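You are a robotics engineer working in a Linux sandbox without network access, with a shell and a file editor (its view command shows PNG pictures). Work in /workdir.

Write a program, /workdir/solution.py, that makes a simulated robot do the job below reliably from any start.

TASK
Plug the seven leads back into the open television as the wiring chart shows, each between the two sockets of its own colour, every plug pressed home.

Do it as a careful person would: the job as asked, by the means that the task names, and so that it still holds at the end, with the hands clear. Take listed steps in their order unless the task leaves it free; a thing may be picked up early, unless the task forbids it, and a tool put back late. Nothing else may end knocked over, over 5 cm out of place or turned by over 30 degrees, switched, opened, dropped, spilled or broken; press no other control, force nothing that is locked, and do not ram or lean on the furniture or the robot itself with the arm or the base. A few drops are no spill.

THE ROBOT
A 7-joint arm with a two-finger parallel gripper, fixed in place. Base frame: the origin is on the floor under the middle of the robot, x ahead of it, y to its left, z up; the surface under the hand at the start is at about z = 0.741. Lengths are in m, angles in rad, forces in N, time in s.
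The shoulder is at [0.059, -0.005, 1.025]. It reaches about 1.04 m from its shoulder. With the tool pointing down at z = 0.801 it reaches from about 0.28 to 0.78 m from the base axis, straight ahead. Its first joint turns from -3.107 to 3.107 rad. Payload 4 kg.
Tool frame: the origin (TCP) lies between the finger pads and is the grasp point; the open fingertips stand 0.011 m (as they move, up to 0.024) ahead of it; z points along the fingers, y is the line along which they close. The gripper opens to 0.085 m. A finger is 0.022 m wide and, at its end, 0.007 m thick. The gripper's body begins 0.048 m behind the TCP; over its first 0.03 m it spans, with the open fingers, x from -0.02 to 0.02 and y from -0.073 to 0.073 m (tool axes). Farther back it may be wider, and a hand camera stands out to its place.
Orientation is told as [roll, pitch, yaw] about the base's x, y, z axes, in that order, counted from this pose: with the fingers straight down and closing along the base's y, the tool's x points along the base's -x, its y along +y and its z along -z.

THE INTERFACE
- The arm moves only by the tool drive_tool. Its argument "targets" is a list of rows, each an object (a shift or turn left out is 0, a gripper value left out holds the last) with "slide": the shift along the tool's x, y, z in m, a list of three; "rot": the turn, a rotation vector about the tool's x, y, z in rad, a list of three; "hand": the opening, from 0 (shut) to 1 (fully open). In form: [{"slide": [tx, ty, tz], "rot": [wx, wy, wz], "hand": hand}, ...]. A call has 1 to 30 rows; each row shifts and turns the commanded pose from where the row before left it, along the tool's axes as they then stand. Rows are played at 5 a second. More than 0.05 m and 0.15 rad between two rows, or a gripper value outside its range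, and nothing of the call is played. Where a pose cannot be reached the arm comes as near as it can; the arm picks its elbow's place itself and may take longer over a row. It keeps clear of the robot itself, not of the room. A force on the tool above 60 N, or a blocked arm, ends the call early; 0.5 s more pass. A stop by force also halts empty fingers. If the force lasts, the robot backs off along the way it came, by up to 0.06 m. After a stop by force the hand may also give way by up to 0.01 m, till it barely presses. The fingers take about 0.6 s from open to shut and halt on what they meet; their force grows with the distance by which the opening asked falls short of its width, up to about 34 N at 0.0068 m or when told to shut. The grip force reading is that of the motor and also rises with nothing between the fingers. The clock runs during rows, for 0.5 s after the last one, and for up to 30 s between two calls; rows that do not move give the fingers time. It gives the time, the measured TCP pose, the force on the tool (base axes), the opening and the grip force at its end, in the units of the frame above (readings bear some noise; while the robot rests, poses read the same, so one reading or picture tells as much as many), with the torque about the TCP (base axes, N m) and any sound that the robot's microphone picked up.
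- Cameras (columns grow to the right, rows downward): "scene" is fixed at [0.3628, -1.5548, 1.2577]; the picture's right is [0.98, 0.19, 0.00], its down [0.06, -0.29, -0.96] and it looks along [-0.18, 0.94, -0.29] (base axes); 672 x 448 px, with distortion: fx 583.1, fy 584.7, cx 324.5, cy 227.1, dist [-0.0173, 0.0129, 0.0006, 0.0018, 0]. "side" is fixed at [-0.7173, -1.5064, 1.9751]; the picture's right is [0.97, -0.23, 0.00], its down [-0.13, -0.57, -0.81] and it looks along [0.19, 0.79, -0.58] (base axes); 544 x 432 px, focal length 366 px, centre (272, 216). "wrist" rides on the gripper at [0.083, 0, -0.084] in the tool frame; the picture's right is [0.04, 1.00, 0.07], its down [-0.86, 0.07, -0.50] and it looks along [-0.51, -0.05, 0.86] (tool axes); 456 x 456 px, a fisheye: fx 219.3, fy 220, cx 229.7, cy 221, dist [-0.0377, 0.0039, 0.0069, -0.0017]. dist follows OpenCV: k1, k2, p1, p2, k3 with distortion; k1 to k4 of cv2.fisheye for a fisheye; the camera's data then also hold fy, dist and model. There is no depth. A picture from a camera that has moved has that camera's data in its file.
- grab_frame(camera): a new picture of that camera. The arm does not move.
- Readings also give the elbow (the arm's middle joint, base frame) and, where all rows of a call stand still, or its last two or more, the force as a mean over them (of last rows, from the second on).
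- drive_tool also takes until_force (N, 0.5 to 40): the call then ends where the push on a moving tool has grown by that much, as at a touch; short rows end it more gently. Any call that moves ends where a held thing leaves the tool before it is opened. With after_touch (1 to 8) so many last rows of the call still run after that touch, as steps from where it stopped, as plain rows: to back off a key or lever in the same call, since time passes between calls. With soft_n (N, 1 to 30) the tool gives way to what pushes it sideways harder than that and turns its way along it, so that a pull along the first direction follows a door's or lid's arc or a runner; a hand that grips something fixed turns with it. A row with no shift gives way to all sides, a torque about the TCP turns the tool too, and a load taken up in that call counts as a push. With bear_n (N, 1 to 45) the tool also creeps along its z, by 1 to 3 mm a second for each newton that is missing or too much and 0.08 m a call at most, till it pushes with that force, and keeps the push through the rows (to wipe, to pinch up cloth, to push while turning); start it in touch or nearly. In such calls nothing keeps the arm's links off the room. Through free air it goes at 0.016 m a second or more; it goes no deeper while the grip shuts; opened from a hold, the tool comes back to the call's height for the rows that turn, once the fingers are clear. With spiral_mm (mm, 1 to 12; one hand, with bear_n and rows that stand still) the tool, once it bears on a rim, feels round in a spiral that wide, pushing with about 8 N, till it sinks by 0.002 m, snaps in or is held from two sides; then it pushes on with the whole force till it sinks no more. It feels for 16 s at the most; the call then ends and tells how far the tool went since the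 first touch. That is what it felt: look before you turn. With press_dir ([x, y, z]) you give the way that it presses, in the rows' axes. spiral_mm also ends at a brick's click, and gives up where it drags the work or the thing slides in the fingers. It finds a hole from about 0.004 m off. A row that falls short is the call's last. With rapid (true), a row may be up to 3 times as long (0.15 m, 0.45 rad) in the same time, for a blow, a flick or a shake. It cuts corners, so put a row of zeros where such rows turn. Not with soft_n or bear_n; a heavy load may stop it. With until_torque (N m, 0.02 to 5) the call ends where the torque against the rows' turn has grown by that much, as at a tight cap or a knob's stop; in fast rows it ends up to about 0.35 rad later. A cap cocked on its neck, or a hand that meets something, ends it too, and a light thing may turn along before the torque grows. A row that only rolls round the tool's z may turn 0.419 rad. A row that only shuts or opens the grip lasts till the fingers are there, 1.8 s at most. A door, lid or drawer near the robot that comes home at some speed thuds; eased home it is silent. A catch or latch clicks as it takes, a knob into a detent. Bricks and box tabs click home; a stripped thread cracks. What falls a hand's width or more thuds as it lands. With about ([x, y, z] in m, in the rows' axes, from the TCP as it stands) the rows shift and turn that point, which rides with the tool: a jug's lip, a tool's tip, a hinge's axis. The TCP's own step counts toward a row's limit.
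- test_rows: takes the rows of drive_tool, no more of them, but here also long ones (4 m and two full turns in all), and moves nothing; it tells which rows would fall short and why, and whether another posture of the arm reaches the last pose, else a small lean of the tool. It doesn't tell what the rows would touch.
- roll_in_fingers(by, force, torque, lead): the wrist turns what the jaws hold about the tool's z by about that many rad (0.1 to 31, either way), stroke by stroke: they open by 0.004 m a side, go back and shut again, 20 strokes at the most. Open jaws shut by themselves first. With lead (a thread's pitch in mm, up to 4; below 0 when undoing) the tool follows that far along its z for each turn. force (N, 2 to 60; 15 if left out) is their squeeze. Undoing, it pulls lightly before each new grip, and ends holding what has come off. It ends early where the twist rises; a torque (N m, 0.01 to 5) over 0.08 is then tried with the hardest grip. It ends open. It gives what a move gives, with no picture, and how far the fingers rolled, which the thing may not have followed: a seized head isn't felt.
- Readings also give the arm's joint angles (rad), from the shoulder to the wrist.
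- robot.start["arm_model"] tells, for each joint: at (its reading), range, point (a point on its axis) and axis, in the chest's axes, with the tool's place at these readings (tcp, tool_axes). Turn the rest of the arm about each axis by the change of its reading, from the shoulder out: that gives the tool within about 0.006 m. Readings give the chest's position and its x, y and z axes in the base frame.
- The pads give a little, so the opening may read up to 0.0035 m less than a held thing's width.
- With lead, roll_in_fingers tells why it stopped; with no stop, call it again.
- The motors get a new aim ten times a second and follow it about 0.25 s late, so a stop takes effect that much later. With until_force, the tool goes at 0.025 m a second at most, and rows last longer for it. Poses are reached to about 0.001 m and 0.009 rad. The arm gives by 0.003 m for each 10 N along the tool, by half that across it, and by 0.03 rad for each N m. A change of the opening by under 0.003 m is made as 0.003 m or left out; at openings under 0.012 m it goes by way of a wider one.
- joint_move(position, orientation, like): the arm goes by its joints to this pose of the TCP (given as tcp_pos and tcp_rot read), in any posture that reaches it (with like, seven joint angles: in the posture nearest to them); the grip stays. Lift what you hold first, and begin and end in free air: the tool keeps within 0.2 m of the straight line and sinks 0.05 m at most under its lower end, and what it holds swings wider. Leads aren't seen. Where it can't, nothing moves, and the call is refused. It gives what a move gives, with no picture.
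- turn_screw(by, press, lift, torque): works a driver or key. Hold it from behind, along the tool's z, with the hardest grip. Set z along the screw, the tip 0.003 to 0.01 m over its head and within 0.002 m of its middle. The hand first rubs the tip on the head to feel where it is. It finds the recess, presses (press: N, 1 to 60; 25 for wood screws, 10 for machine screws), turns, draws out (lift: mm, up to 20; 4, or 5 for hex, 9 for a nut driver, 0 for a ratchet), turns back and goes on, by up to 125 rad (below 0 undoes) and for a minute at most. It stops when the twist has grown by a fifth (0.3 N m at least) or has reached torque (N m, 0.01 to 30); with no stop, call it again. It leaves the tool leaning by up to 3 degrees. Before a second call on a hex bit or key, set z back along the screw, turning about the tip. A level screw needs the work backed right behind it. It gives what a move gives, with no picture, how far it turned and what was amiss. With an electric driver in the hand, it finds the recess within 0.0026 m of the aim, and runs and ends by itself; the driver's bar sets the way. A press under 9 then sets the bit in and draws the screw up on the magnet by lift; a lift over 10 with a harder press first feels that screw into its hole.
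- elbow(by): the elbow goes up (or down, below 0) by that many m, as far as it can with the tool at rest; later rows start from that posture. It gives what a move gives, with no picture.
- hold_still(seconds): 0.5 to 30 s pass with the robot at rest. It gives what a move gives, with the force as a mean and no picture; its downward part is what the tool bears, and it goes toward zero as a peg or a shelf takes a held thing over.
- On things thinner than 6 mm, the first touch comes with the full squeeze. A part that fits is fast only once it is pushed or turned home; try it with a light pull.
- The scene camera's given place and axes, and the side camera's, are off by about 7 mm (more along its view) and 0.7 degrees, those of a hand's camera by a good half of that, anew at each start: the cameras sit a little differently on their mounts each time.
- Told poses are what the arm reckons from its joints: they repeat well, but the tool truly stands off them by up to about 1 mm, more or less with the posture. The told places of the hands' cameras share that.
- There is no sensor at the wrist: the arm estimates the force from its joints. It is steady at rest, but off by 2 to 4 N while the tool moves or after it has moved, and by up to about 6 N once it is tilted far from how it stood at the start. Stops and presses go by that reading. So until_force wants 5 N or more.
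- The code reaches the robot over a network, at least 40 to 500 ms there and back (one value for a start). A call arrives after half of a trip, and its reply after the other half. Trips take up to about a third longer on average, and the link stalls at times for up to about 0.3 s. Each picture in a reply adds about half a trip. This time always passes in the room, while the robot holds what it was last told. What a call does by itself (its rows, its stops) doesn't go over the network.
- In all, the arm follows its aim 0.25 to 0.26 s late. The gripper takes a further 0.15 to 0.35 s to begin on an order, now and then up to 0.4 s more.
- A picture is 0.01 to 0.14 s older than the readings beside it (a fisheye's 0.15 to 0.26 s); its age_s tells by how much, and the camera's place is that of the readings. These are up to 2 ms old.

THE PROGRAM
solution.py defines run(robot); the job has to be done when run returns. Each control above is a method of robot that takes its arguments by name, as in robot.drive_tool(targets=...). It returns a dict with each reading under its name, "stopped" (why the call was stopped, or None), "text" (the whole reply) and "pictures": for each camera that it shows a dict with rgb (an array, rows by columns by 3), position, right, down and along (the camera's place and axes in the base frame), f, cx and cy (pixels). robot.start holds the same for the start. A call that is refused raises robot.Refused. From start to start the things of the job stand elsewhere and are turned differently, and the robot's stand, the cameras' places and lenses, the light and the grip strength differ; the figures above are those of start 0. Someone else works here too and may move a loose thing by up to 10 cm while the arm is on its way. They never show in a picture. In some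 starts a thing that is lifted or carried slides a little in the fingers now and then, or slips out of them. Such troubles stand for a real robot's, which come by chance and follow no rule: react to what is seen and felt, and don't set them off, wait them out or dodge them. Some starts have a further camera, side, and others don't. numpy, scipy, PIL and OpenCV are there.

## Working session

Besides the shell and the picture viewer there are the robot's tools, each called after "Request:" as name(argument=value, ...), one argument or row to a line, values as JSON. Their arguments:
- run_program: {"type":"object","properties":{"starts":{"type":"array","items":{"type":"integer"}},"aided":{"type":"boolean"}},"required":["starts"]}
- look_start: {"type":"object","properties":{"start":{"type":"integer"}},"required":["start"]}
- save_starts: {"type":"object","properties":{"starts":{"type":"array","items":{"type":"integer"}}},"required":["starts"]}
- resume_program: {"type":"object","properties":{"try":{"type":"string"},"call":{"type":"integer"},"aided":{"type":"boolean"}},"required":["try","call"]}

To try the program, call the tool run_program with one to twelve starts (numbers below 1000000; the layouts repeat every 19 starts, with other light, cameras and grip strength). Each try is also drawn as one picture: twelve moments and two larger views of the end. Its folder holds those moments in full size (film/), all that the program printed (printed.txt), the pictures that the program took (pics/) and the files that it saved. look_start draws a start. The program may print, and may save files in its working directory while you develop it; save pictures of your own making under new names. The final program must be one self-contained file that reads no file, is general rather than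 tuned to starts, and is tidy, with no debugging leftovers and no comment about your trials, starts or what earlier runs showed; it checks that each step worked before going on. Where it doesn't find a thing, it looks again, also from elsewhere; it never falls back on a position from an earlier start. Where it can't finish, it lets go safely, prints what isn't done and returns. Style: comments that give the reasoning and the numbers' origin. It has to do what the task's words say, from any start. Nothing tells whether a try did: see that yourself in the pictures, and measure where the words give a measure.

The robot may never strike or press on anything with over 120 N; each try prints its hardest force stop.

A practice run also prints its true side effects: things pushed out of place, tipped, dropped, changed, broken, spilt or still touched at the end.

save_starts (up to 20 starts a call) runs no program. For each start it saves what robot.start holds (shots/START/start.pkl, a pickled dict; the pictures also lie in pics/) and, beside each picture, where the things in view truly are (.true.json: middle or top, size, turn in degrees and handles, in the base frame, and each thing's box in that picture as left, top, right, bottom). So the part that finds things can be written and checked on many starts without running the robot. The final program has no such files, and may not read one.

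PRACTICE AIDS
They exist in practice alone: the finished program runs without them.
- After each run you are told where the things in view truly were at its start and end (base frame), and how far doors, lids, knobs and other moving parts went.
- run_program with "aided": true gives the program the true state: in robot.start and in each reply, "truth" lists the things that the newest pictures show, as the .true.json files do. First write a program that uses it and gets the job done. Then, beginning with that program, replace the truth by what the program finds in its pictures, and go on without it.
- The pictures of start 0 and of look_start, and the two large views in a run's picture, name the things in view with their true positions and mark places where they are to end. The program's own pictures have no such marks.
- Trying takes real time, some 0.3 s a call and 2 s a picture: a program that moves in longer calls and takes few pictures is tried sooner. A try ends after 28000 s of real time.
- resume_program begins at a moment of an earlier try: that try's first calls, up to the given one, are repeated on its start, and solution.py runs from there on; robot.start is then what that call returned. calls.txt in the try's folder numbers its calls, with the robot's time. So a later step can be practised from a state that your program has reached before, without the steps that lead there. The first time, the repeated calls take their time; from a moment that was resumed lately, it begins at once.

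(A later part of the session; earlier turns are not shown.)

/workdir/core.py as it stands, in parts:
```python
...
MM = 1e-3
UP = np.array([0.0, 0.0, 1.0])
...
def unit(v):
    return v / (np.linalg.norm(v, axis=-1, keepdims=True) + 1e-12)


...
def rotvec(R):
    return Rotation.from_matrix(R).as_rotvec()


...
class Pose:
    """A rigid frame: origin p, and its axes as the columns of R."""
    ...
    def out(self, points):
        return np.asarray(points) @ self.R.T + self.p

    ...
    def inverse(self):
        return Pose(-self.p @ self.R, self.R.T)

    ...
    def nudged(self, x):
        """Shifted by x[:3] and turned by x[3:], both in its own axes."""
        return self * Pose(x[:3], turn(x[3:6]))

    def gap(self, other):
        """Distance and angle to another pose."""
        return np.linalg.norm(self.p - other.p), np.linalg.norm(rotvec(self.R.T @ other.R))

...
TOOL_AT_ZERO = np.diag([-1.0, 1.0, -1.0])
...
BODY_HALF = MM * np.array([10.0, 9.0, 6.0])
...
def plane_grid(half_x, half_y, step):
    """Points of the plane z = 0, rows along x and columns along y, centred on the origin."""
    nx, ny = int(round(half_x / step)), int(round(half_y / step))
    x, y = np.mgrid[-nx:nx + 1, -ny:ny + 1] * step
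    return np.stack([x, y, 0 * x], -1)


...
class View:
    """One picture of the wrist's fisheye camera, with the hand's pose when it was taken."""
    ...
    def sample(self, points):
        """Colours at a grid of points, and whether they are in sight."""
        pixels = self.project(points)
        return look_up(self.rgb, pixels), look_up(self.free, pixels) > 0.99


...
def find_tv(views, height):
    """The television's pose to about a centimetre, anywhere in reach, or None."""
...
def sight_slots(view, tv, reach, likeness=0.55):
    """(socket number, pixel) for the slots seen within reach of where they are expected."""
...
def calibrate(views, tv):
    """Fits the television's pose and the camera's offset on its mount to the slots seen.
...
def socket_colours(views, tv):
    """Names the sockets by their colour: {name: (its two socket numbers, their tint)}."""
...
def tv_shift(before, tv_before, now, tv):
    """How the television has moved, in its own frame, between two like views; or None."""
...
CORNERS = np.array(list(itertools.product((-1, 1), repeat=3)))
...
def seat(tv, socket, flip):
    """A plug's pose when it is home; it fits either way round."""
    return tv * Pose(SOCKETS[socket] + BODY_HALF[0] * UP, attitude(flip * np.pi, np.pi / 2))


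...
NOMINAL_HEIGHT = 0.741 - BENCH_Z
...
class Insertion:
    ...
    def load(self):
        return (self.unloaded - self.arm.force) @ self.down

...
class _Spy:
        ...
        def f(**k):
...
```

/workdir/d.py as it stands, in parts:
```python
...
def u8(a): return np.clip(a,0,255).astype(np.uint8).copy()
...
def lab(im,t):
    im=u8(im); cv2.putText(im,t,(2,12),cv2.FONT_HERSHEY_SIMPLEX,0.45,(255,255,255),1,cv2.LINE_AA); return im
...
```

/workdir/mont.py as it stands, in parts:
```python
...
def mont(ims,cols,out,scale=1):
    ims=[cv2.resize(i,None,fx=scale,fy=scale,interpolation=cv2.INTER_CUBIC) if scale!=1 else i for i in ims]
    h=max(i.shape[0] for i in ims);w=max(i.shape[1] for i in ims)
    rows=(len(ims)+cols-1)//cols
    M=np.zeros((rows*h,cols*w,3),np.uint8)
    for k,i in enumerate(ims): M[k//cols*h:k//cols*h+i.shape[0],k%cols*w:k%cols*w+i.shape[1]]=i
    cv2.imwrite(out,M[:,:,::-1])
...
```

```bash
cd /workdir && export OMP_NUM_THREADS=1 OPENBLAS_NUM_THREADS=1 && cat mont.py && cat > t52.py <<'E'
"""Final state of white and yellow plugs: crops with the outline of a fully seated plug."""
from d import *
import json,core
core.DBG=lambda *a:None
def jv(run,idx):
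    F=sorted(glob.glob(f'runs/{run}/pics/*_wrist.png'),key=lambda f:int(os.path.basename(f).split('_')[0])); out=[]
    def cam(f):
        j=json.load(open(f[:-3]+'json')); return j,Pose(j['position'],np.array([j[k] for k in ('right','down','along')]).T)
    j,C=cam(F[0]); M=C.inverse()*Pose(C.p-TOOL_AT_ZERO@(0.083,0,-0.084),TOOL_AT_ZERO)
    for i in idx:
        j,C=cam(F[i]); out.append(View(dict(j,rgb=cv2.imread(F[i])[...,::-1]),C*M,0.034 if i else 0.085,np.zeros(6)))
    return out
if __name__=='__main__':
    rows=[];tops=[]
    for d in sorted(glob.glob(f'runs/{sys.argv[1]}_*')):
        run=os.path.basename(d); V=jv(run,range(8)); tv,m=calibrate(V[2:],find_tv(V[:2],NOMINAL_HEIGHT)); w=socket_colours(V[2:],tv)
        E=jv(run,range(-8,0))
        for v in E: v.camera=v.told.nudged(m)
        ov=min(E,key=lambda v:v.tool.gap(V[2].tool)[1]+v.tool.gap(V[2].tool)[0]); sh=tv_shift(V[2],tv,ov,tv); tv=tv*sh
        print(run,'tv moved',(sh.p*1e3).round(1),np.degrees(rotvec(sh.R)[2]).round(2),'open slots',[k for v in E for k,_ in sight_slots(v,tv,2*MM,0.75)])
        g=plane_grid(0.17,0.25,0.00125)[::-1,::-1]; tops.append(lab(ov.sample(tv.out(g+0.01*UP))[0],run))
        row=[]
        for n in ('white','yellow'):
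            for k in w[n][0]:
                P=seat(tv,k,0); c=[v for v in E if v.sample(P.p[None,None])[1].all()]
                c.sort(key=lambda v:-np.hypot(*(v.camera.p-P.p)[:2])/np.linalg.norm(v.camera.p-P.p)**2)
                for v in c[:2]:
                    z=unit(P.p-v.camera.p); x=unit(np.cross(z,UP)); y=np.cross(z,x); s=0.0004
                    G=plane_grid(0.026,0.026,s); im=u8(v.sample(P.p+G[...,:1]*y+G[...,1:2]*x)[0])
                    q=P.out(CORNERS*BODY_HALF)-v.camera.p; q=q/(q@z)[:,None]*np.linalg.norm(P.p-v.camera.p); q=np.stack([q@x,q@y],1)/s+65
                    for p in q: cv2.circle(im,(p*16).astype(int),16,(255,0,255),-1,cv2.LINE_AA,4)
                    row.append(im)
        rows.append(lab(np.hstack(row),run[9:]))
    cv2.imwrite('v/m.png',np.vstack(rows)[...,::-1])
    while len(tops)%3: tops.append(tops[0]*0)
    cv2.imwrite('v/n.png',np.vstack([np.hstack(tops[i:i+3]) for i in range(0,len(tops),3)])[...,::-1])
E
python3 t52.py 021
```

```text
import sys,cv2,numpy as np,pickle
def mont(ims,cols,out,scale=1):
    ims=[cv2.resize(i,None,fx=scale,fy=scale,interpolation=cv2.INTER_CUBIC) if scale!=1 else i for i in ims]
    h=max(i.shape[0] for i in ims);w=max(i.shape[1] for i in ims)
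    rows=(len(ims)+cols-1)//cols
    M=np.zeros((rows*h,cols*w,3),np.uint8)
    for k,i in enumerate(ims): M[k//cols*h:k//cols*h+i.shape[0],k%cols*w:k%cols*w+i.shape[1]]=i
    cv2.imwrite(out,M[:,:,::-1])
if __name__=='__main__':
    L=pickle.load(open(sys.argv[1]+'/log.pkl','rb'))
    idx=eval(sys.argv[2]); 
    mont([list(L[i]['pictures'].values())[0]['rgb'] for i in idx if i<len(L)],int(sys.argv[3]),sys.argv[5] if len(sys.argv)>5 else 'v/m.png',float(sys.argv[4]))
021_start100 tv moved [-1.6 -1.4  0. ] 0.02 open slots []
021_start101 tv moved [-0.3 -0.4  0. ] 0.02 open slots []
021_start102 tv moved [0.1 0.5 0. ] 0.0 open slots [6]
021_start103 tv moved [0.1 0.  0. ] -0.01 open slots []
021_start104 tv moved [-7.4 -4.2  0. ] -0.65 open slots []
021_start105 tv moved [0.5 0.3 0. ] 0.03 open slots [5]
021_start106 tv moved [0.7 0.4 0. ] -0.11 open slots []
021_start107 tv moved [-0.  -0.8  0. ] 0.1 open slots []
021_start108 tv moved [0.3 0.2 0. ] -0.03 open slots []
021_start109 tv moved [ 0.1 -0.3  0. ] -0.05 open slots []
021_start110 tv moved [0.5 0.  0. ] -0.03 open slots []
021_start111 tv moved [ 43.2 -12.1   0. ] 7.5 open slots []
```

View /workdir/v/n.png

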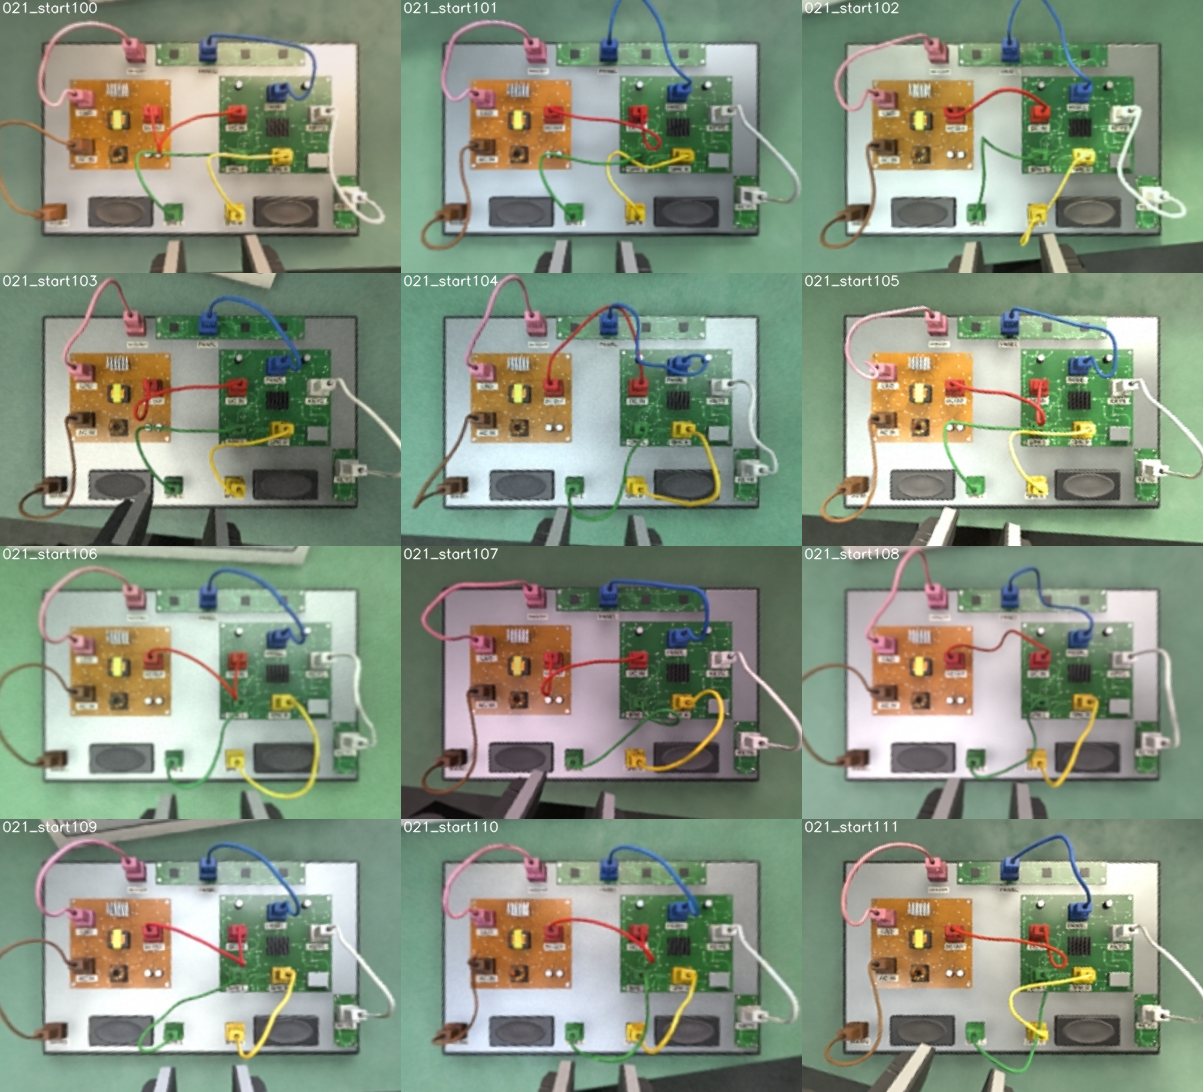

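View /workdir/v/m.png

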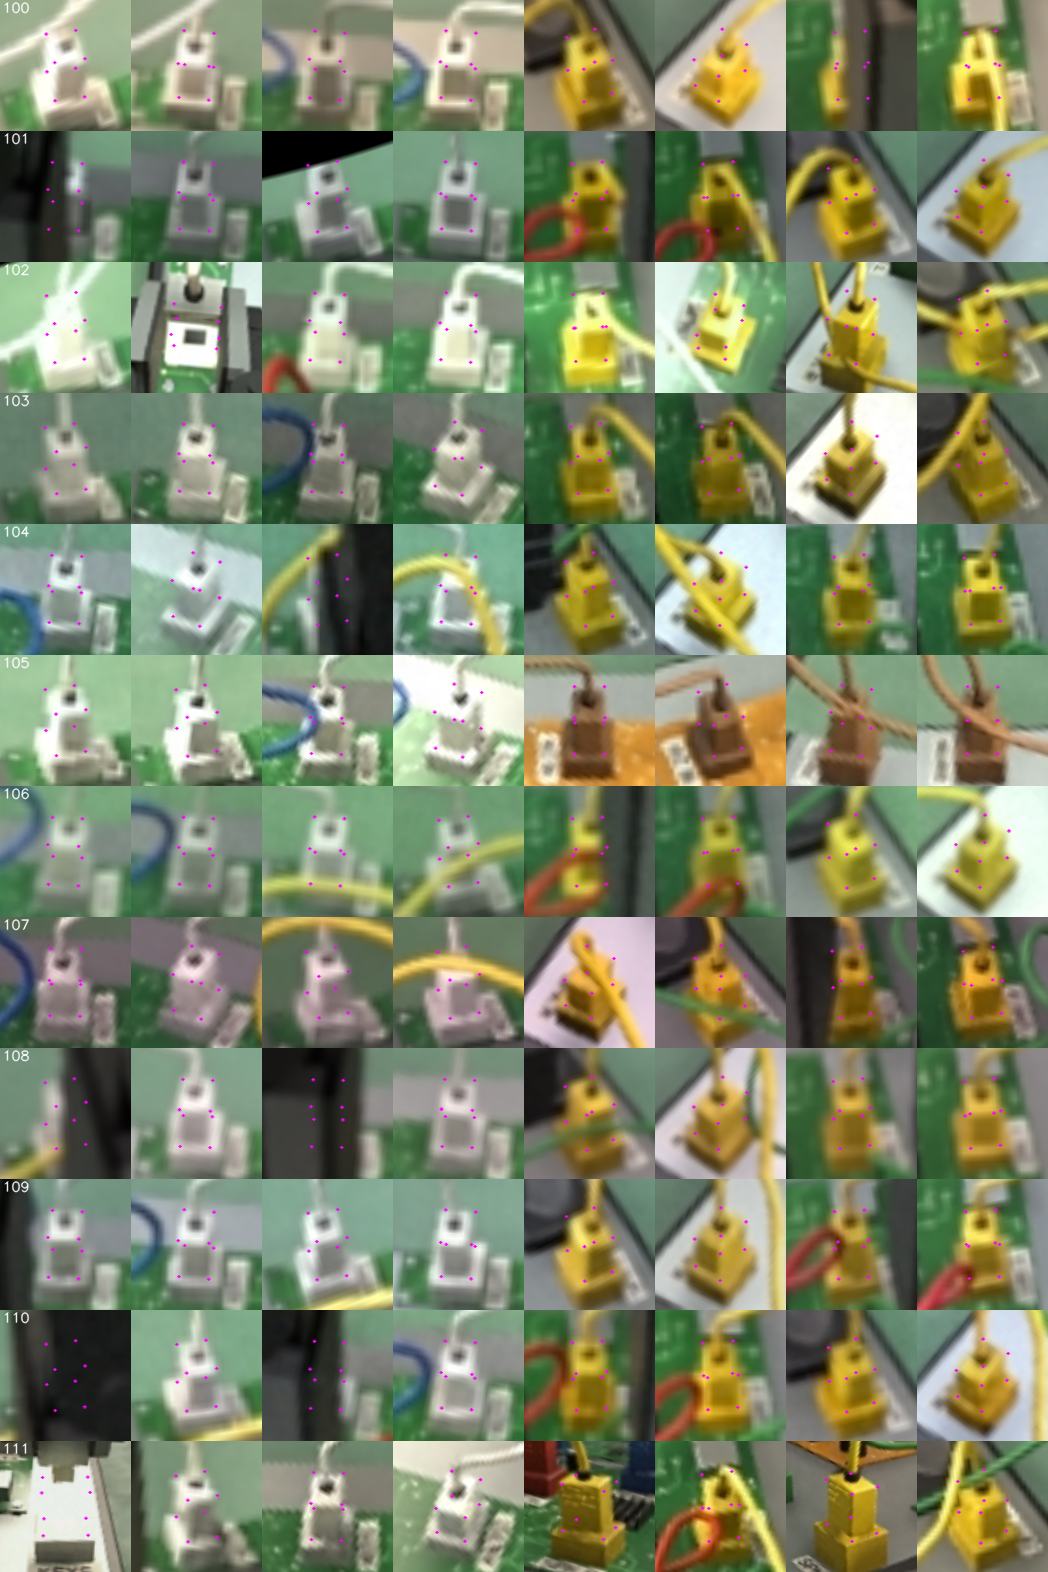

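```bash
cd /workdir && export OMP_NUM_THREADS=1 OPENBLAS_NUM_THREADS=1 && cp solution.py v/solution_021.py && cat > t53.py <<'E'
from t52 import *
run=sys.argv[1]
F=sorted(glob.glob(f'runs/{run}/pics/*_wrist.png'),key=lambda f:int(os.path.basename(f).split('_')[0]))
V=jv(run,range(len(F))); tv0,m=calibrate(V[2:8],find_tv(V[:2],NOMINAL_HEIGHT)); tv=tv0
for i,v in enumerate(V):
    v.camera=v.told.nudged(m); g=v.tool.gap(V[2].tool)
    if g[0]<0.08 and g[1]<0.2:
        sh=tv_shift(V[2],tv0,v,tv0); print(i,os.path.basename(F[i]),sh and ((sh.p*1e3).round(1),np.degrees(rotvec(sh.R)[2]).round(2)))
E
python3 t53.py 021_start111; python3 t53.py 021_start104; head -c 600 runs/021_start111/calls.txt
```

```text
2 009_wrist.png (array([0., 0., 0.]), np.float64(0.0))
12 057_wrist.png (array([0.1, 0. , 0. ]), np.float64(-0.03))
20 123_wrist.png (array([-0.3, -0.1,  0. ]), np.float64(-0.06))
28 179_wrist.png (array([-0.4, -0.8,  0. ]), np.float64(-0.02))
36 237_wrist.png (array([-0.3, -0.3,  0. ]), np.float64(0.03))
44 300_wrist.png (array([ 0.1, -0.2,  0. ]), np.float64(-0.01))
52 359_wrist.png (array([-0.1, -0.6,  0. ]), np.float64(-0.02))
53 362_wrist.png (array([-0.2, -0.3,  0. ]), np.float64(-0.01))
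70 498_wrist.png (array([ 0.1, -0.5,  0. ]), np.float64(-0.06))
78 553_wrist.png (array([-0.4, -0.6,  0. ]), np.float64(0.01))
79 556_wrist.png (array([-0.3, -0.4,  0. ]), np.float64(-0.02))
95 668_wrist.png (array([ 43.4, -12.3,   0. ]), np.float64(7.31))
96 671_wrist.png (array([ 43. , -12.3,   0. ]), np.float64(7.45))
97 674_wrist.png (array([ 43.1, -12. ,   0. ]), np.float64(7.44))
103 693_wrist.png (array([ 42.8, -12.1,   0. ]), np.float64(7.43))
104 696_wrist.png (array([ 42.7, -12.2,   0. ]), np.float64(7.44))
120 764_wrist.png (array([ 43. , -12.1,   0. ]), np.float64(7.44))
133 837_wrist.png (array([ 43.4, -12. ,   0. ]), np.float64(7.42))
144 905_wrist.png (array([ 43.4, -12.2,   0. ]), np.float64(7.35))
152 965_wrist.png (array([ 43. , -12.3,   0. ]), np.float64(7.4))
153 968_wrist.png (array([ 42.8, -12.1,   0. ]), np.float64(7.42))
169 1049_wrist.png (array([ 43.3, -12.2,   0. ]), np.float64(7.38))
177 1106_wrist.png (array([ 42.9, -12.1,   0. ]), np.float64(7.4))
185 1161_wrist.png (array([ 43. , -12.4,   0. ]), np.float64(7.42))
193 1210_wrist.png (array([ 43.2, -12.1,   0. ]), np.float64(7.5))
194 1213_wrist.png (array([ 43.1, -12. ,   0. ]), np.float64(7.49))
2 009_wrist.png (array([0., 0., 0.]), np.float64(0.0))
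13 056_wrist.png (array([-0.1, -0.1,  0. ]), np.float64(-0.02))
21 117_wrist.png (array([-0. ,  0.3,  0. ]), np.float64(-0.02))
31 188_wrist.png (array([0., 0., 0.]), np.float64(-0.08))
39 248_wrist.png (array([0.2, 0.3, 0. ]), np.float64(-0.08))
47 305_wrist.png (array([-0.3,  0.4,  0. ]), np.float64(-0.05))
55 363_wrist.png (array([0. , 0.2, 0. ]), np.float64(-0.03))
56 366_wrist.png (array([-0.2,  0.1,  0. ]), np.float64(-0.07))
72 455_wrist.png (array([-0.1,  0.1,  0. ]), np.float64(-0.04))
80 516_wrist.png (array([-7.5, -4.4,  0. ]), np.float64(-0.58))
81 519_wrist.png (array([-7.6, -4.5,  0. ]), np.float64(-0.57))
89 602_wrist.png (array([-7.3, -4.4,  0. ]), np.float64(-0.59))
90 605_wrist.png (array([-7.4, -3.9,  0. ]), np.float64(-0.54))
102 659_wrist.png (array([-7.6, -4.1,  0. ]), np.float64(-0.59))
109 692_wrist.png (array([-7.4, -3.9,  0. ]), np.float64(-0.61))
116 729_wrist.png (array([-7.5, -4.2,  0. ]), np.float64(-0.58))
125 767_wrist.png (array([-7.1, -4.4,  0. ]), np.float64(-0.56))
133 821_wrist.png (array([-7.4, -4.1,  0. ]), np.float64(-0.59))
141 878_wrist.png (array([-7.6, -4.2,  0. ]), np.float64(-0.59))
149 932_wrist.png (array([-7.5, -4. ,  0. ]), np.float64(-0.59))
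150 935_wrist.png (array([-7.5, -4. ,  0. ]), np.float64(-0.59))
166 1014_wrist.png (array([-7.5, -4.2,  0. ]), np.float64(-0.59))
174 1062_wrist.png (array([-7.5, -4.1,  0. ]), np.float64(-0.61))
182 1119_wrist.png (array([-7.4, -3.9,  0. ]), np.float64(-0.6))
191 1175_wrist.png (array([-7.4, -4.2,  0. ]), np.float64(-0.65))
192 1178_wrist.png (array([-7.7, -3.9,  0. ]), np.float64(-0.59))
1 1.6 s drive_tool
2 2.5 s drive_tool
3 9.8 s joint_move
4 10.8 s drive_tool
5 11.1 s grab_frame
6 13.7 s drive_tool
7 14.8 s drive_tool
8 15.1 s grab_frame
9 19.6 s drive_tool
10 20.6 s drive_tool
11 20.9 s grab_frame
12 24.1 s drive_tool
13 25.1 s drive_tool
14 25.4 s grab_frame
15 26.6 s drive_tool
16 38.2 s joint_move
17 40.0 s drive_tool
18 41.0 s drive_tool
19 41.3 s grab_frame
20 43.3 s drive_tool
21 48.0 s joint_move
22 49.0 s drive_tool
23 50.0 s drive_tool
24 50.2 s grab_frame
25 53.4 s drive_tool
26 54.4 s drive_tool
27 54.8 s grab_frame
28 67.6 s drive_tool
29 68.6 s drive_tool
30 
```

View /workdir/runs/021_start111/film.png

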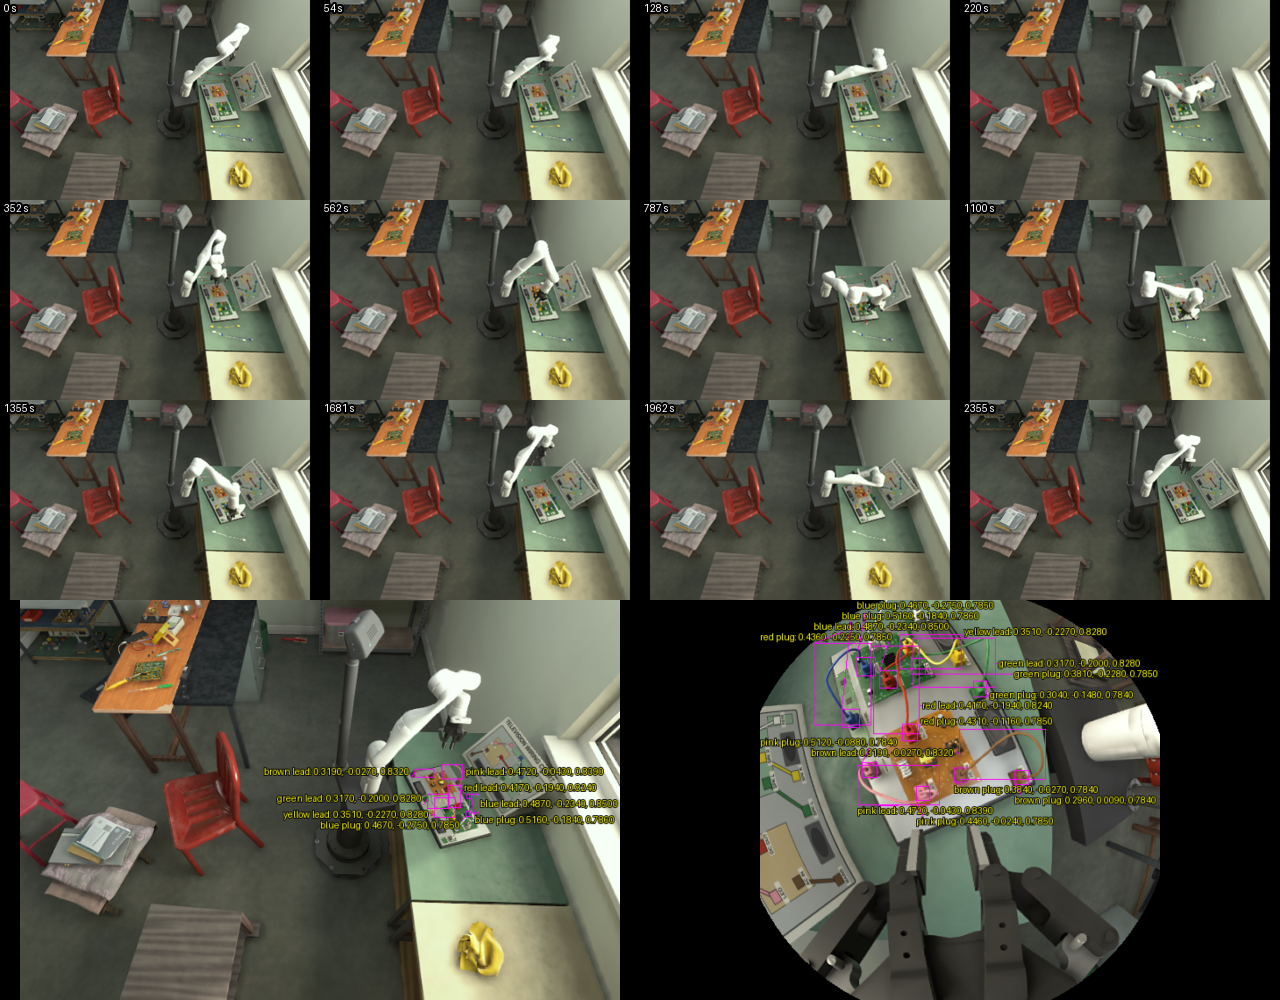

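```bash
cd /workdir && export OMP_NUM_THREADS=1 OPENBLAS_NUM_THREADS=1 && cat > t54.py <<'E'
from t52 import *
run=sys.argv[1]; idx=eval(sys.argv[2])
F=sorted(glob.glob(f'runs/{run}/pics/*_wrist.png'),key=lambda f:int(os.path.basename(f).split('_')[0]))
V=jv(run,idx); calls=[l.split() for l in open(f'runs/{run}/calls.txt')]; G=[None]+[c for c in calls if c[-1]=='grab_frame']
for i,v in zip(idx,V): print(i,os.path.basename(F[i]),G[i][:2],v.tool.p.round(3),v.tool.R[:,2].round(2))
mont([lab(v.rgb,str(i)) for i,v in zip(idx,V)],int(sys.argv[3]),'v/m.png',float(sys.argv[4]))
E
python3 t54.py 021_start111 "range(79,97)" 5 0.7; ls runs/021_start111/film
```

```text
79 556_wrist.png ['506', '1045.7'] [ 0.285 -0.124  1.005] [ 0.27 -0.12 -0.95]
80 559_wrist.png ['509', '1051.6'] [ 0.315 -0.348  0.977] [ 0.15  0.36 -0.92]
81 562_wrist.png ['512', '1056.2'] [ 0.364 -0.069  0.976] [-0.03 -0.08 -1.  ]
82 569_wrist.png ['517', '1071.1'] [ 0.244 -0.207  0.978] [ 0.52 -0.22 -0.83]
83 574_wrist.png ['522', '1083.6'] [ 0.364 -0.253  0.977] [ 0.04  0.09 -1.  ]
84 577_wrist.png ['525', '1090.0'] [0.451 0.157 0.976] [ 0.32  0.11 -0.94]
85 580_wrist.png ['528', '1093.5'] [0.231 0.154 0.974] [ 0.29  0.2  -0.94]
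86 586_wrist.png ['533', '1102.5'] [ 0.217 -0.411  0.973] [ 0.16 -0.31 -0.94]
87 589_wrist.png ['536', '1107.3'] [ 0.423 -0.444  0.973] [ 0.24 -0.24 -0.94]
88 592_wrist.png ['539', '1131.9'] [ 0.24  -0.447  0.816] [ 0. -0. -1.]
89 595_wrist.png ['542', '1135.2'] [ 0.246 -0.298  0.846] [ 0.  0. -1.]
90 598_wrist.png ['545', '1139.4'] [ 0.394 -0.32   0.846] [-0.  0. -1.]
91 606_wrist.png ['552', '1165.2'] [ 0.334 -0.415  0.788] [ 0.12 -0.62 -0.78]
92 610_wrist.png ['556', '1169.5'] [ 0.334 -0.415  0.768] [ 0.12 -0.62 -0.78]
93 613_wrist.png ['559', '1172.8'] [ 0.334 -0.415  0.768] [ 0.13 -0.62 -0.78]
94 620_wrist.png ['566', '1200.0'] [ 0.457 -0.183  0.838] [ 0.54 -0.04 -0.84]
95 668_wrist.png ['613', '1271.3'] [ 0.286 -0.124  1.005] [ 0.26 -0.12 -0.96]
96 671_wrist.png ['616', '1274.1'] [ 0.323 -0.149  1.005] [ 0.28 -0.09 -0.95]
00_0s.png
01_54s.png
02_128s.png
03_220s.png
04_352s.png
05_562s.png
06_787s.png
07_1100s.png
08_1355s.png
09_1681s.png
10_1962s.png
11_2355s.png
```

View /workdir/v/m.png

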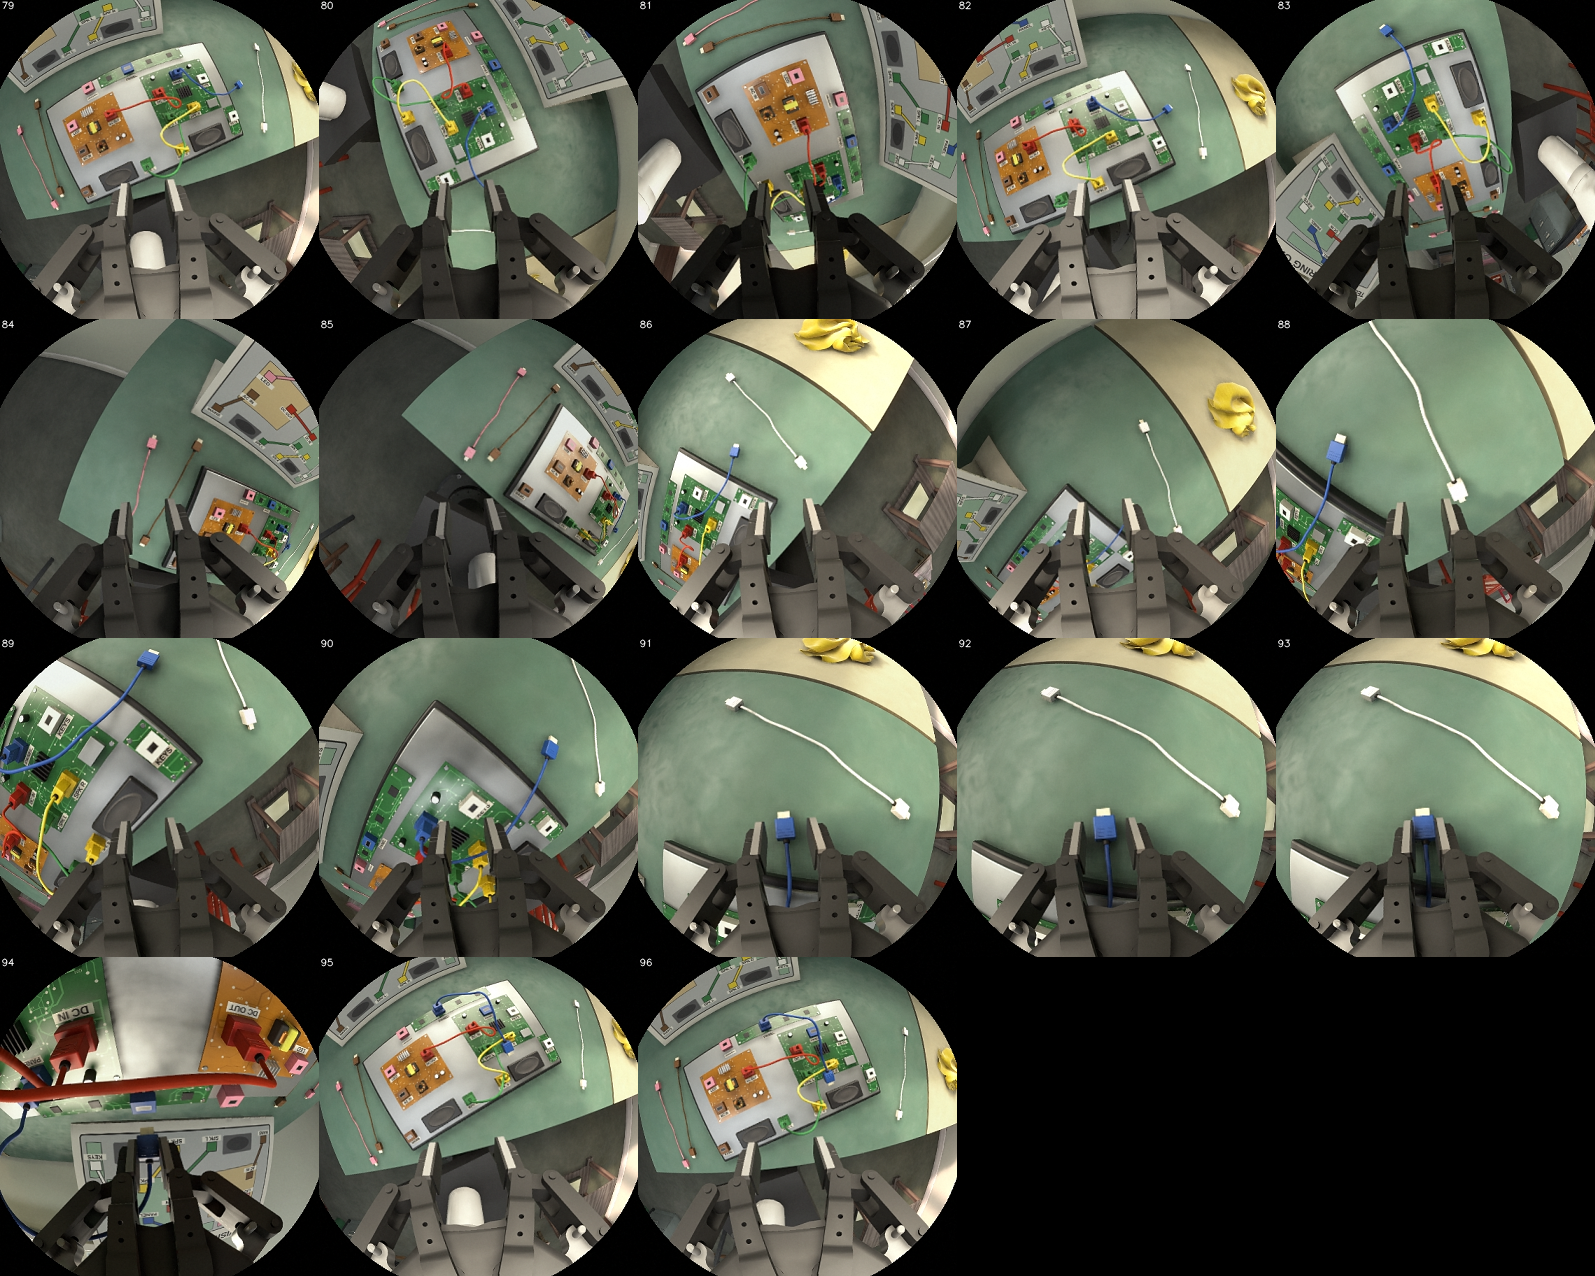

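```bash
cd /workdir && sed -n 556,615p runs/021_start111/calls.txt | awk '{printf "%s:%s:%s ",$1,$2,substr($4,1,1)}'; echo; cat src/p5_plan.py | sed -n 1,330p
```

```text
556:1169.5:g 557:1171.5:d 558:1172.5:d 559:1172.8:g 560:1174.6:d 561:1183.6:d 562:1190.4:d 563:1197.8:d 564:1198.8:d 565:1199.8:d 566:1200.0:g 567:1202.1:d 568:1203.3:d 569:1204.7:d 570:1205.9:d 571:1207.0:d 572:1208.3:d 573:1209.7:d 574:1210.7:d 575:1211.7:d 576:1212.7:d 577:1213.7:d 578:1214.7:d 579:1215.7:d 580:1216.7:d 581:1218.3:d 582:1220.4:d 583:1221.9:d 584:1223.1:d 585:1224.4:d 586:1225.7:d 587:1227.2:d 588:1228.4:d 589:1230.5:d 590:1231.6:d 591:1233.4:d 592:1234.8:d 593:1236.4:d 594:1237.9:d 595:1239.1:d 596:1240.5:d 597:1242.0:d 598:1243.0:d 599:1244.2:d 600:1246.0:d 601:1247.4:d 602:1248.6:d 603:1250.6:d 604:1251.8:d 605:1253.0:d 606:1255.2:d 607:1256.9:d 608:1258.9:d 609:1259.9:d 610:1267.5:j 611:1270.0:d 612:1271.0:d 613:1271.3:g 614:1272.8:d 615:1273.8:d 
# ---------------------------------------------------------------------------
# Planning
# ---------------------------------------------------------------------------

# Heights over the sockets: the empty hand travels over the finished leads, and a carried lead's
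# free plug clears the seated plugs.
TRAVEL_HEIGHT, CARRY_HEIGHT = 0.17, 0.25
# A finished lead arches this high over its plugs: a 0.22 m cord across about 0.1 m.
ARCH_HEIGHT = 0.08
# A plug is brought to a stand this far over the place where it is to go.
HOVER = 0.03


def arch(a, b, bulge):
    angle = np.linspace(0, np.pi, 13)[:, None]
    return a + (b - a) * (1 - np.cos(angle)) / 2 + bulge * np.sin(angle)


def passing(a, b, points):
    """Seen from above, how far the line from a to b passes from some points."""
    offsets = np.linspace(a, b, 30)[:, None] - points
    return np.linalg.norm(offsets[..., :2], axis=-1).min(initial=1)


def upright(R):
    return shortest_turn(R[:, 2], -UP) @ R


def eased(pose):
    """The hand turned as suits the wrist up high: pointing down, and outward when far out."""
    tilt = np.clip(2.5 * (np.hypot(*pose.p[:2]) - 0.55), 0, 0.7)
    z = np.sin(tilt) * heading(azimuth(pose.p)) - np.cos(tilt) * UP
    return Pose(pose.p, shortest_turn(-UP, z) @ upright(pose.R))


class Room:
    """What the hand and arm have to keep off: bench, television, chart, plugs and cords."""

    CELL, HALF = 2 * MM, np.array([0.5, 0.8])

    def __init__(self, tv, chart):
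        self.chart = chart
        self.bench = tv     # where the television first lay, which tells where the bench ends
        self.hull = np.vstack([box_surface(*box, 0.03) for box in hand_boxes(0.04)])
        self.lay_tv(tv)

    def lay_tv(self, tv):
        self.tv, self.bare = tv, np.float32(ground_height(plane_grid(*self.HALF, self.CELL), tv))
        self.furnish([])

    def furnish(self, leads, in_hand=None, without=()):
        """Puts in the leads, but not the cord of the one in hand, nor the plugs 'without'."""
        heights, cords, strewn = self.bare.copy(), [np.zeros((0, 3))], [np.zeros((0, 3))]
        for lead in leads:
            plugs = [self.tv.inverse() * plug for plug in lead.loose if plug not in without]
            if lead.done:
                cords.append(arch(*(SOCKETS[lead.sockets] + 0.03 * UP), ARCH_HEIGHT * UP))
            elif lead.cord and lead is not in_hand:
                (cords if lead.seated else strewn).append(self.tv.into(lead.cord.points))
            elif lead.seated and plugs and lead is not in_hand:
                # With one end loose the arch is lower, and may have fallen to either side.
                a, b = SOCKETS[lead.seated[0]] + 0.045 * UP, plugs[0].out((-0.03, 0, 0))
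                aside = 0.03 * unit(np.cross(b - a, UP))
                cords += [arch(a, b, 0.04 * UP + k * aside) for k in (-1, 0, 1)]
            # A seated plug stands 20 mm high; its boot and the stiff end of the cord add 10.
            plugs += [Pose(SOCKETS[k] + 0.02 * UP, attitude(0, np.pi / 2)) for k in lead.seated]
            for plug in plugs:
                corners = plug.out(CORNERS * BODY_HALF)
                outline = cv2.convexHull(np.round(self._cells(corners)).astype(np.int32))
                cv2.fillConvexPoly(heights, outline, float(corners[:, 2].max()))
        for points in map(finely, strewn[1:]):
            # Pads may graze a cord on the ground, as long as they do not get it between them.
            cells = self._index(points)
            tops = np.maximum(points[:, 2] - 2 * MM, self.bare[cells] + 3 * MM)
            np.maximum.at(heights, cells, tops)
        self.heights = cv2.dilate(np.maximum(heights, self.bare), np.ones((3, 3)))
        self.arches, self.strewn = self.tv.out(np.vstack(cords)), self.tv.out(np.vstack(strewn))

    def _cells(self, local):
        return ((local[..., :2] + self.HALF) / self.CELL)[..., ::-1]

    def _index(self, local):
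        j, i = np.moveaxis(np.round(self._cells(local)).astype(int), -1, 0)
        return np.clip(i, 0, self.bare.shape[0] - 1), np.clip(j, 0, self.bare.shape[1] - 1)

    def air_under(self, points):
        local = self.tv.into(points)
        return local[..., 2] - self.heights[self._index(local)]

    def air_under_cord(self, points):
        """As air_under, but with no leads, and with no bench in front of the television."""
        local = self.tv.into(points)
        air = local[..., 2] - self.bare[self._index(local)]
        return np.where(self.bench.into(points)[..., 0] < -0.155, np.maximum(air, CORD_RADIUS), air)

    def off_chart(self, points):
        """Distance to the wedge that the chart and its stand make, or to the wall behind it."""
        local = self.chart.into(points)
        behind = (points - self.chart.p) @ unit(self.chart.R[:, 0] * (1, 1, 0)) - 0.2
        wedge = np.max([local[..., 2], np.abs(local[..., 1]) - CHART_HALF_WIDTH,
                        local[..., 0] - CHART_HEIGHT, behind], 0)
        return np.minimum(wedge, 0.42 - self.tv.into(points)[..., 0])

    def arm_clearance(self, joints, tool):
        """For each posture, how far the links from elbow to hand (5 cm radius) keep off things."""
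        elbow, wrist, flange = joints[:, 3], joints[:, 5], tool.out((0, 0, -0.2))
        points = np.stack([elbow + s * (wrist - elbow) for s in (0, 0.25, 0.5, 0.75, 1)]
                          + [(wrist + flange) / 2], 1)
        return np.minimum(self.air_under(points), self.off_chart(points)).min(1) - 0.06

    def hand_clearance(self, tool, opening):
        """How far the pads, and the rest of the hand, keep off things."""
        pads, rest = (tool.out(points) for points in hand_points(round(opening, 3)))
        return (self.air_under(pads).min(),
                min(self.air_under(rest).min(), self.off_chart(tool.out(self.hull)).min() - 0.008))

    def passable(self, path):
        """Whether the hand stays off the chart all along a path."""
        points = np.array([pose.out(self.hull) for pose in in_steps(path, 0.03, 0.2)])
        return self.off_chart(points).min() > 0.01

    def brushing(self, path):
        """The share of an arch by which the hand presses into finished leads along a path."""
        boxes = hand_boxes(0.03) + np.array([-0.008, 0.008])[:, None]
        touched = np.zeros(len(self.arches), bool)
        for pose in in_steps(path, 0.02, 0.2):
            local = pose.into(self.arches)[:, None]
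            touched |= ((local > boxes[:, 0]) & (local < boxes[:, 1])).all(-1).any(-1)
        return touched.sum() / 13

    def raised(self, pose):
        lowest = self.tv.into(pose.out(self.hull))[:, 2].min()
        return pose.shifted(max(TRAVEL_HEIGHT - lowest, 0) * UP)

    def above(self, pose):
        """The pose at travelling height from which the hand comes down to this one."""
        top = self.raised(eased(pose))
        for _ in range(10):
            if self.off_chart(top.out(self.hull)).min() < 0.03:
                top = top.shifted(-0.02 * self.tv.R[:, 0])
        return top

    def way(self, a, b):
        """From a to b: straight where that is well clear of everything, else over the top."""
        points = np.array([pose.out(self.hull) for pose in in_steps([a, b], 0.03, 0.2)])
        distance, angle = a.gap(b)
        if distance < 0.25 and angle < 0.8 and self.air_under(points).min() > 0.02 \
                and not self.brushing([a, b]):
            return [b]
        return [self.above(a), self.above(b), b]


@functools.lru_cache(maxsize=None)
def hand_points(opening):
    boxes = hand_boxes(opening)
    return (np.vstack([box_surface(*box, 0.004) for box in boxes[:2]]),
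            np.vstack([box_surface(*box, 0.01) for box in boxes[2:]]))


# The hand's pose for taking a plug, the pose of what it then holds in the tool frame, the width
# that the pads close on, how far they open for it, and how far behind the plug they take the cord.
Grasp = collections.namedtuple('Grasp', 'cost plug tool held width opening tail', defaults=[0])


def opening_for(tool, width, room):
    """The wider of two openings with which the hand fits round a plug or a cord, or None.

    A plug may roll as the hand comes down, so both leave room for its 22 mm diagonal.
    """
    if room.hand_clearance(tool, width)[0] > 0.5 * MM:
        for opening in (0.034, 0.027) if width > 0.01 else (0.024, 0.016):
            pads, rest = room.hand_clearance(tool, opening)
            if pads > 0.5 * MM and rest > 0.005:
                return opening
    return None


def hand_behind(plug, face, width, camera, slant, skew, swivel, rise):
    """The hand's pose on a plug: slanted against its axis toward a face, skewed about that axis,
    swivelled to the side, and with the middle of the fingertips 'rise' over the axis.
    """
    up = turn(skew * plug.R[:, 0]) @ face
    along = turn(swivel * up) @ plug.R[:, 0]
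    z = np.cos(slant) * along - np.sin(slant) * up
    x = camera * (np.sin(slant) * along + np.cos(slant) * up)
    # The leading corner of a pad (11 mm from its middle) stays 2.5 mm short of the body's
    # front, which comes to rest on the socket.
    end = plug.p + (BODY_HALF[0] - 0.0025 - 0.011 * np.sin(slant)) * along + rise * up
    return Pose(end - fingertip(width) * z, np.array([x, np.cross(z, x), z]).T)


def grasps(plug, room, spans):
    """Ways to take a plug from behind, by either pair of its faces, fit for plugging it in.

    The hand slants against the plug's axis: enough to keep its back off the ground now, and as
    little as may be, since it leans by as much over the socket. Up to 48 degrees the camera has
    room under it there; for a steeper slant the camera has to be on the side of the cord.
    """
    along = plug.R[:, 0]
    level = unit(UP - along[2] * along)
    for closing, side, (camera, least, most) in itertools.product(
            (1, 2), (1, -1), ((1, 18, 33), (1, 36, 48), (-1, 45, 66))):
        face, width = side * plug.R[:, 3 - closing], 2 * BODY_HALF[closing]
        roll = np.arctan2(np.cross(face, level) @ along, face @ level)
        if abs(roll) > np.radians(65) and along[2] > -0.8:
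            continue
        # The closing pads turn a plug flat, most readily onto its broad faces, so the hand need
        # not roll fully. The lower they reach past its axis, the less it can pivot between them.
        play = 0.25 if closing == 1 else 0.5
        skews = {np.clip(roll, -limit, limit) for limit in np.linspace(0, play, 4)}
        options = sorted(
            ((slant / 0.52) ** 2 + 2 * (skew / play) ** 2 + (swivel / 0.18) ** 2,
             slant, skew, swivel)
            for slant in np.radians(range(least, most + 1, 3))
            for skew in skews for swivel in (0, 0.24, -0.24))
        best = None
        for cost, slant, skew, swivel in options:
            for rise in np.arange(np.floor(11 * np.cos(slant) - 1.5), -2.5, -1) * MM:
                tool = hand_behind(plug, face, width, camera, slant, skew, swivel, rise)
                promising = (best is None or cost < best.cost) and spans(tool)
                opening = promising and opening_for(tool, width, room)
                if not opening:
                    break
                total = cost + (rise / 0.006 + np.sin(slant) / 2) ** 2 + 1.0 * (opening < 0.03)
                if best is None or total < best.cost:
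                    held = squared_up(tool.inverse() * plug, closing)
                    best = Grasp(total, plug, tool, held, width, opening)
        if best:
            yield best


def hand_over(place, yaw, tilt, width, dip):
    """The hand's pose from above, with the fingertips 'dip' under a place."""
    hand = eased(Pose(place, tool_axes((0, 0, yaw)))).nudged([0, 0, 0, 0, tilt, 0])
    return hand.shifted(-dip * UP - fingertip(width) * hand.R[:, 2])


def hauls(plug, room):
    """Ways to take a plug from above, only to lay it somewhere better."""
    options = sorted(
        (150 * ahead + (swivel / 0.35) ** 2 * (1 + min(plug.R[2, 0], 0)) + abs(tilt)
         + 500 * (0.005 - dip), ahead, swivel, tilt, dip)
        for ahead, swivel, tilt, dip in itertools.product(
            (0, 0.005, 0.01), (0, 0.3, -0.3, 0.6, -0.6), (0, 0.35, -0.35), (0.005, 0.003, 0.001)))
    width = 2 * BODY_HALF[2]
    for flip in (0, np.pi):
        for cost, ahead, swivel, tilt, dip in options:
            yaw = azimuth(plug.R[:, 0]) + swivel + flip
            tool = hand_over(plug.out((ahead, 0, 0)), yaw, tilt, width, dip)
            opening = opening_for(tool, width, room)
            if opening:
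                yield Grasp(cost, plug, tool, tool.inverse() * plug, width, opening)
                break


def pinches(plug, cord, room):
    """Ways to take the cord behind a plug that is hidden, or that the hand cannot get at."""
    ends = np.linalg.norm(cord.points[[0, -1]] - plug.p, axis=1)
    points, evidence = (values[::1 if ends[0] < ends[1] else -1] for values in cord)
    width = 2 * CORD_RADIUS
    for k, flip in itertools.product((2, 3, 4, 6, 8, 10, 12), (0, np.pi)):
        spot, air = pointing(points[k], points[k - 1] - points[k + 1]), room.air_under(points[k])
        if abs(air) < 0.006:        # within the trace's error of the ground
            spot = spot.shifted((CORD_RADIUS - air) * UP)
        cost = 0.5 + 0.25 * k + 8 * spot.R[2, 0] ** 4 + 10 * max(0.3 - evidence[k], 0)
        for dip, tilt in itertools.product((0.008, 0.004, 0.001), (0, 0.35, -0.35)):
            tool = hand_over(spot.p, azimuth(spot.R[:, 0]) + flip, tilt, width, dip)
            opening = opening_for(tool, width, room)
            # A finished lead must not get between the pads as well.
            if opening and np.linalg.norm(room.arches - tool.p, axis=1).min(initial=1) > 0.025:
                yield Grasp(cost + abs(tilt), plug, tool, tool.inverse() * spot, width, opening,
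                            k * LINK + BOOT_LENGTH + BODY_HALF[0])
                break


def seat(tv, socket, flip):
    """A plug's pose when it is home; it fits either way round."""
    return tv * Pose(SOCKETS[socket] + BODY_HALF[0] * UP, attitude(flip * np.pi, np.pi / 2))


def both_ways(angle):
    """A turn the short way round and the long."""
    short = wrap(angle)
    return short, short - np.copysign(2 * np.pi, short)


def awkwardness(lying, room):
    """How badly a place suits a loose plug. It should be even, on the bench (which may end 2 cm
    in front of the television), in easy reach and away from the chart.
    """
    patch = lying.p + plane_grid(0.03, 0.03, 0.005) @ turn(azimuth(lying.R[:, 0]) * UP).T
    air = room.air_under(patch)
    return (6 * np.mean(air < air.max() - 0.005) + 1.0 * (np.ptp(air) > 0.005)
            + 150 * max(-0.095 - room.bench.into(lying.p)[0], 0)
            + 20 * max(abs(np.hypot(*lying.p[:2]) - 0.53) - 0.15, 0)
            + 100 * max(0.05 - room.off_chart(patch).min(), 0))


def put_on_ground(plug, room):
    return plug.shifted(-room.air_under(plug.out(PLUG_HULL)).min() * UP)


# Where the free plug of a carried lead is to touch down, and the pose that it comes to rest in.
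Drape = collections.namedtuple('Drape', 'cost landing lying')


def settled(way, fall, room):
    """Where the free plug comes to rest when a cord is laid out some way from its socket.

    Returns how far off the television's edge is that way, and the plug's pose. The cord's arch
    falls to the left (fall 1) or the right. As it is springy, it then draws the plug back to
    0.16 m, or to that edge, and turns it (figures measured on these leads).
    """
    start, along = room.tv.into(way.p), way.R[:, 0] @ room.tv.R
    edge = ((TV_HALF - start[:2] * np.sign(along[:2])) / (np.abs(along[:2]) + 1e-6)).min()
    aside = fall * np.interp(edge, (0.12, 0.16), (0.045, 0.025))
    pitch = np.interp(edge, (0.05, 0.105, 0.135), (0.14, 0.31, 0.45))
    lying = way * Pose((np.clip(edge + 0.03, 0.16, 0.205), aside, 0), attitude(-9 * aside, pitch))
    return edge, put_on_ground(lying, room)


def drapes(first, second, fall, room):
    """Ways to lay a lead out from the first socket toward a side of the television.

    Laid out along the slot, the cord is not twisted. Its arch falls away from the leaning hand,
    to the side 'fall' of the x axis. If the cord veers a little that way, the free plug stays flat.
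    """
    tv = room.tv
    for side, veer in itertools.product((1, -1), np.radians(range(-30, 31, 6))):
        way = tv * Pose(SOCKETS[first], turn((side * np.pi / 2 + veer) * UP))
```

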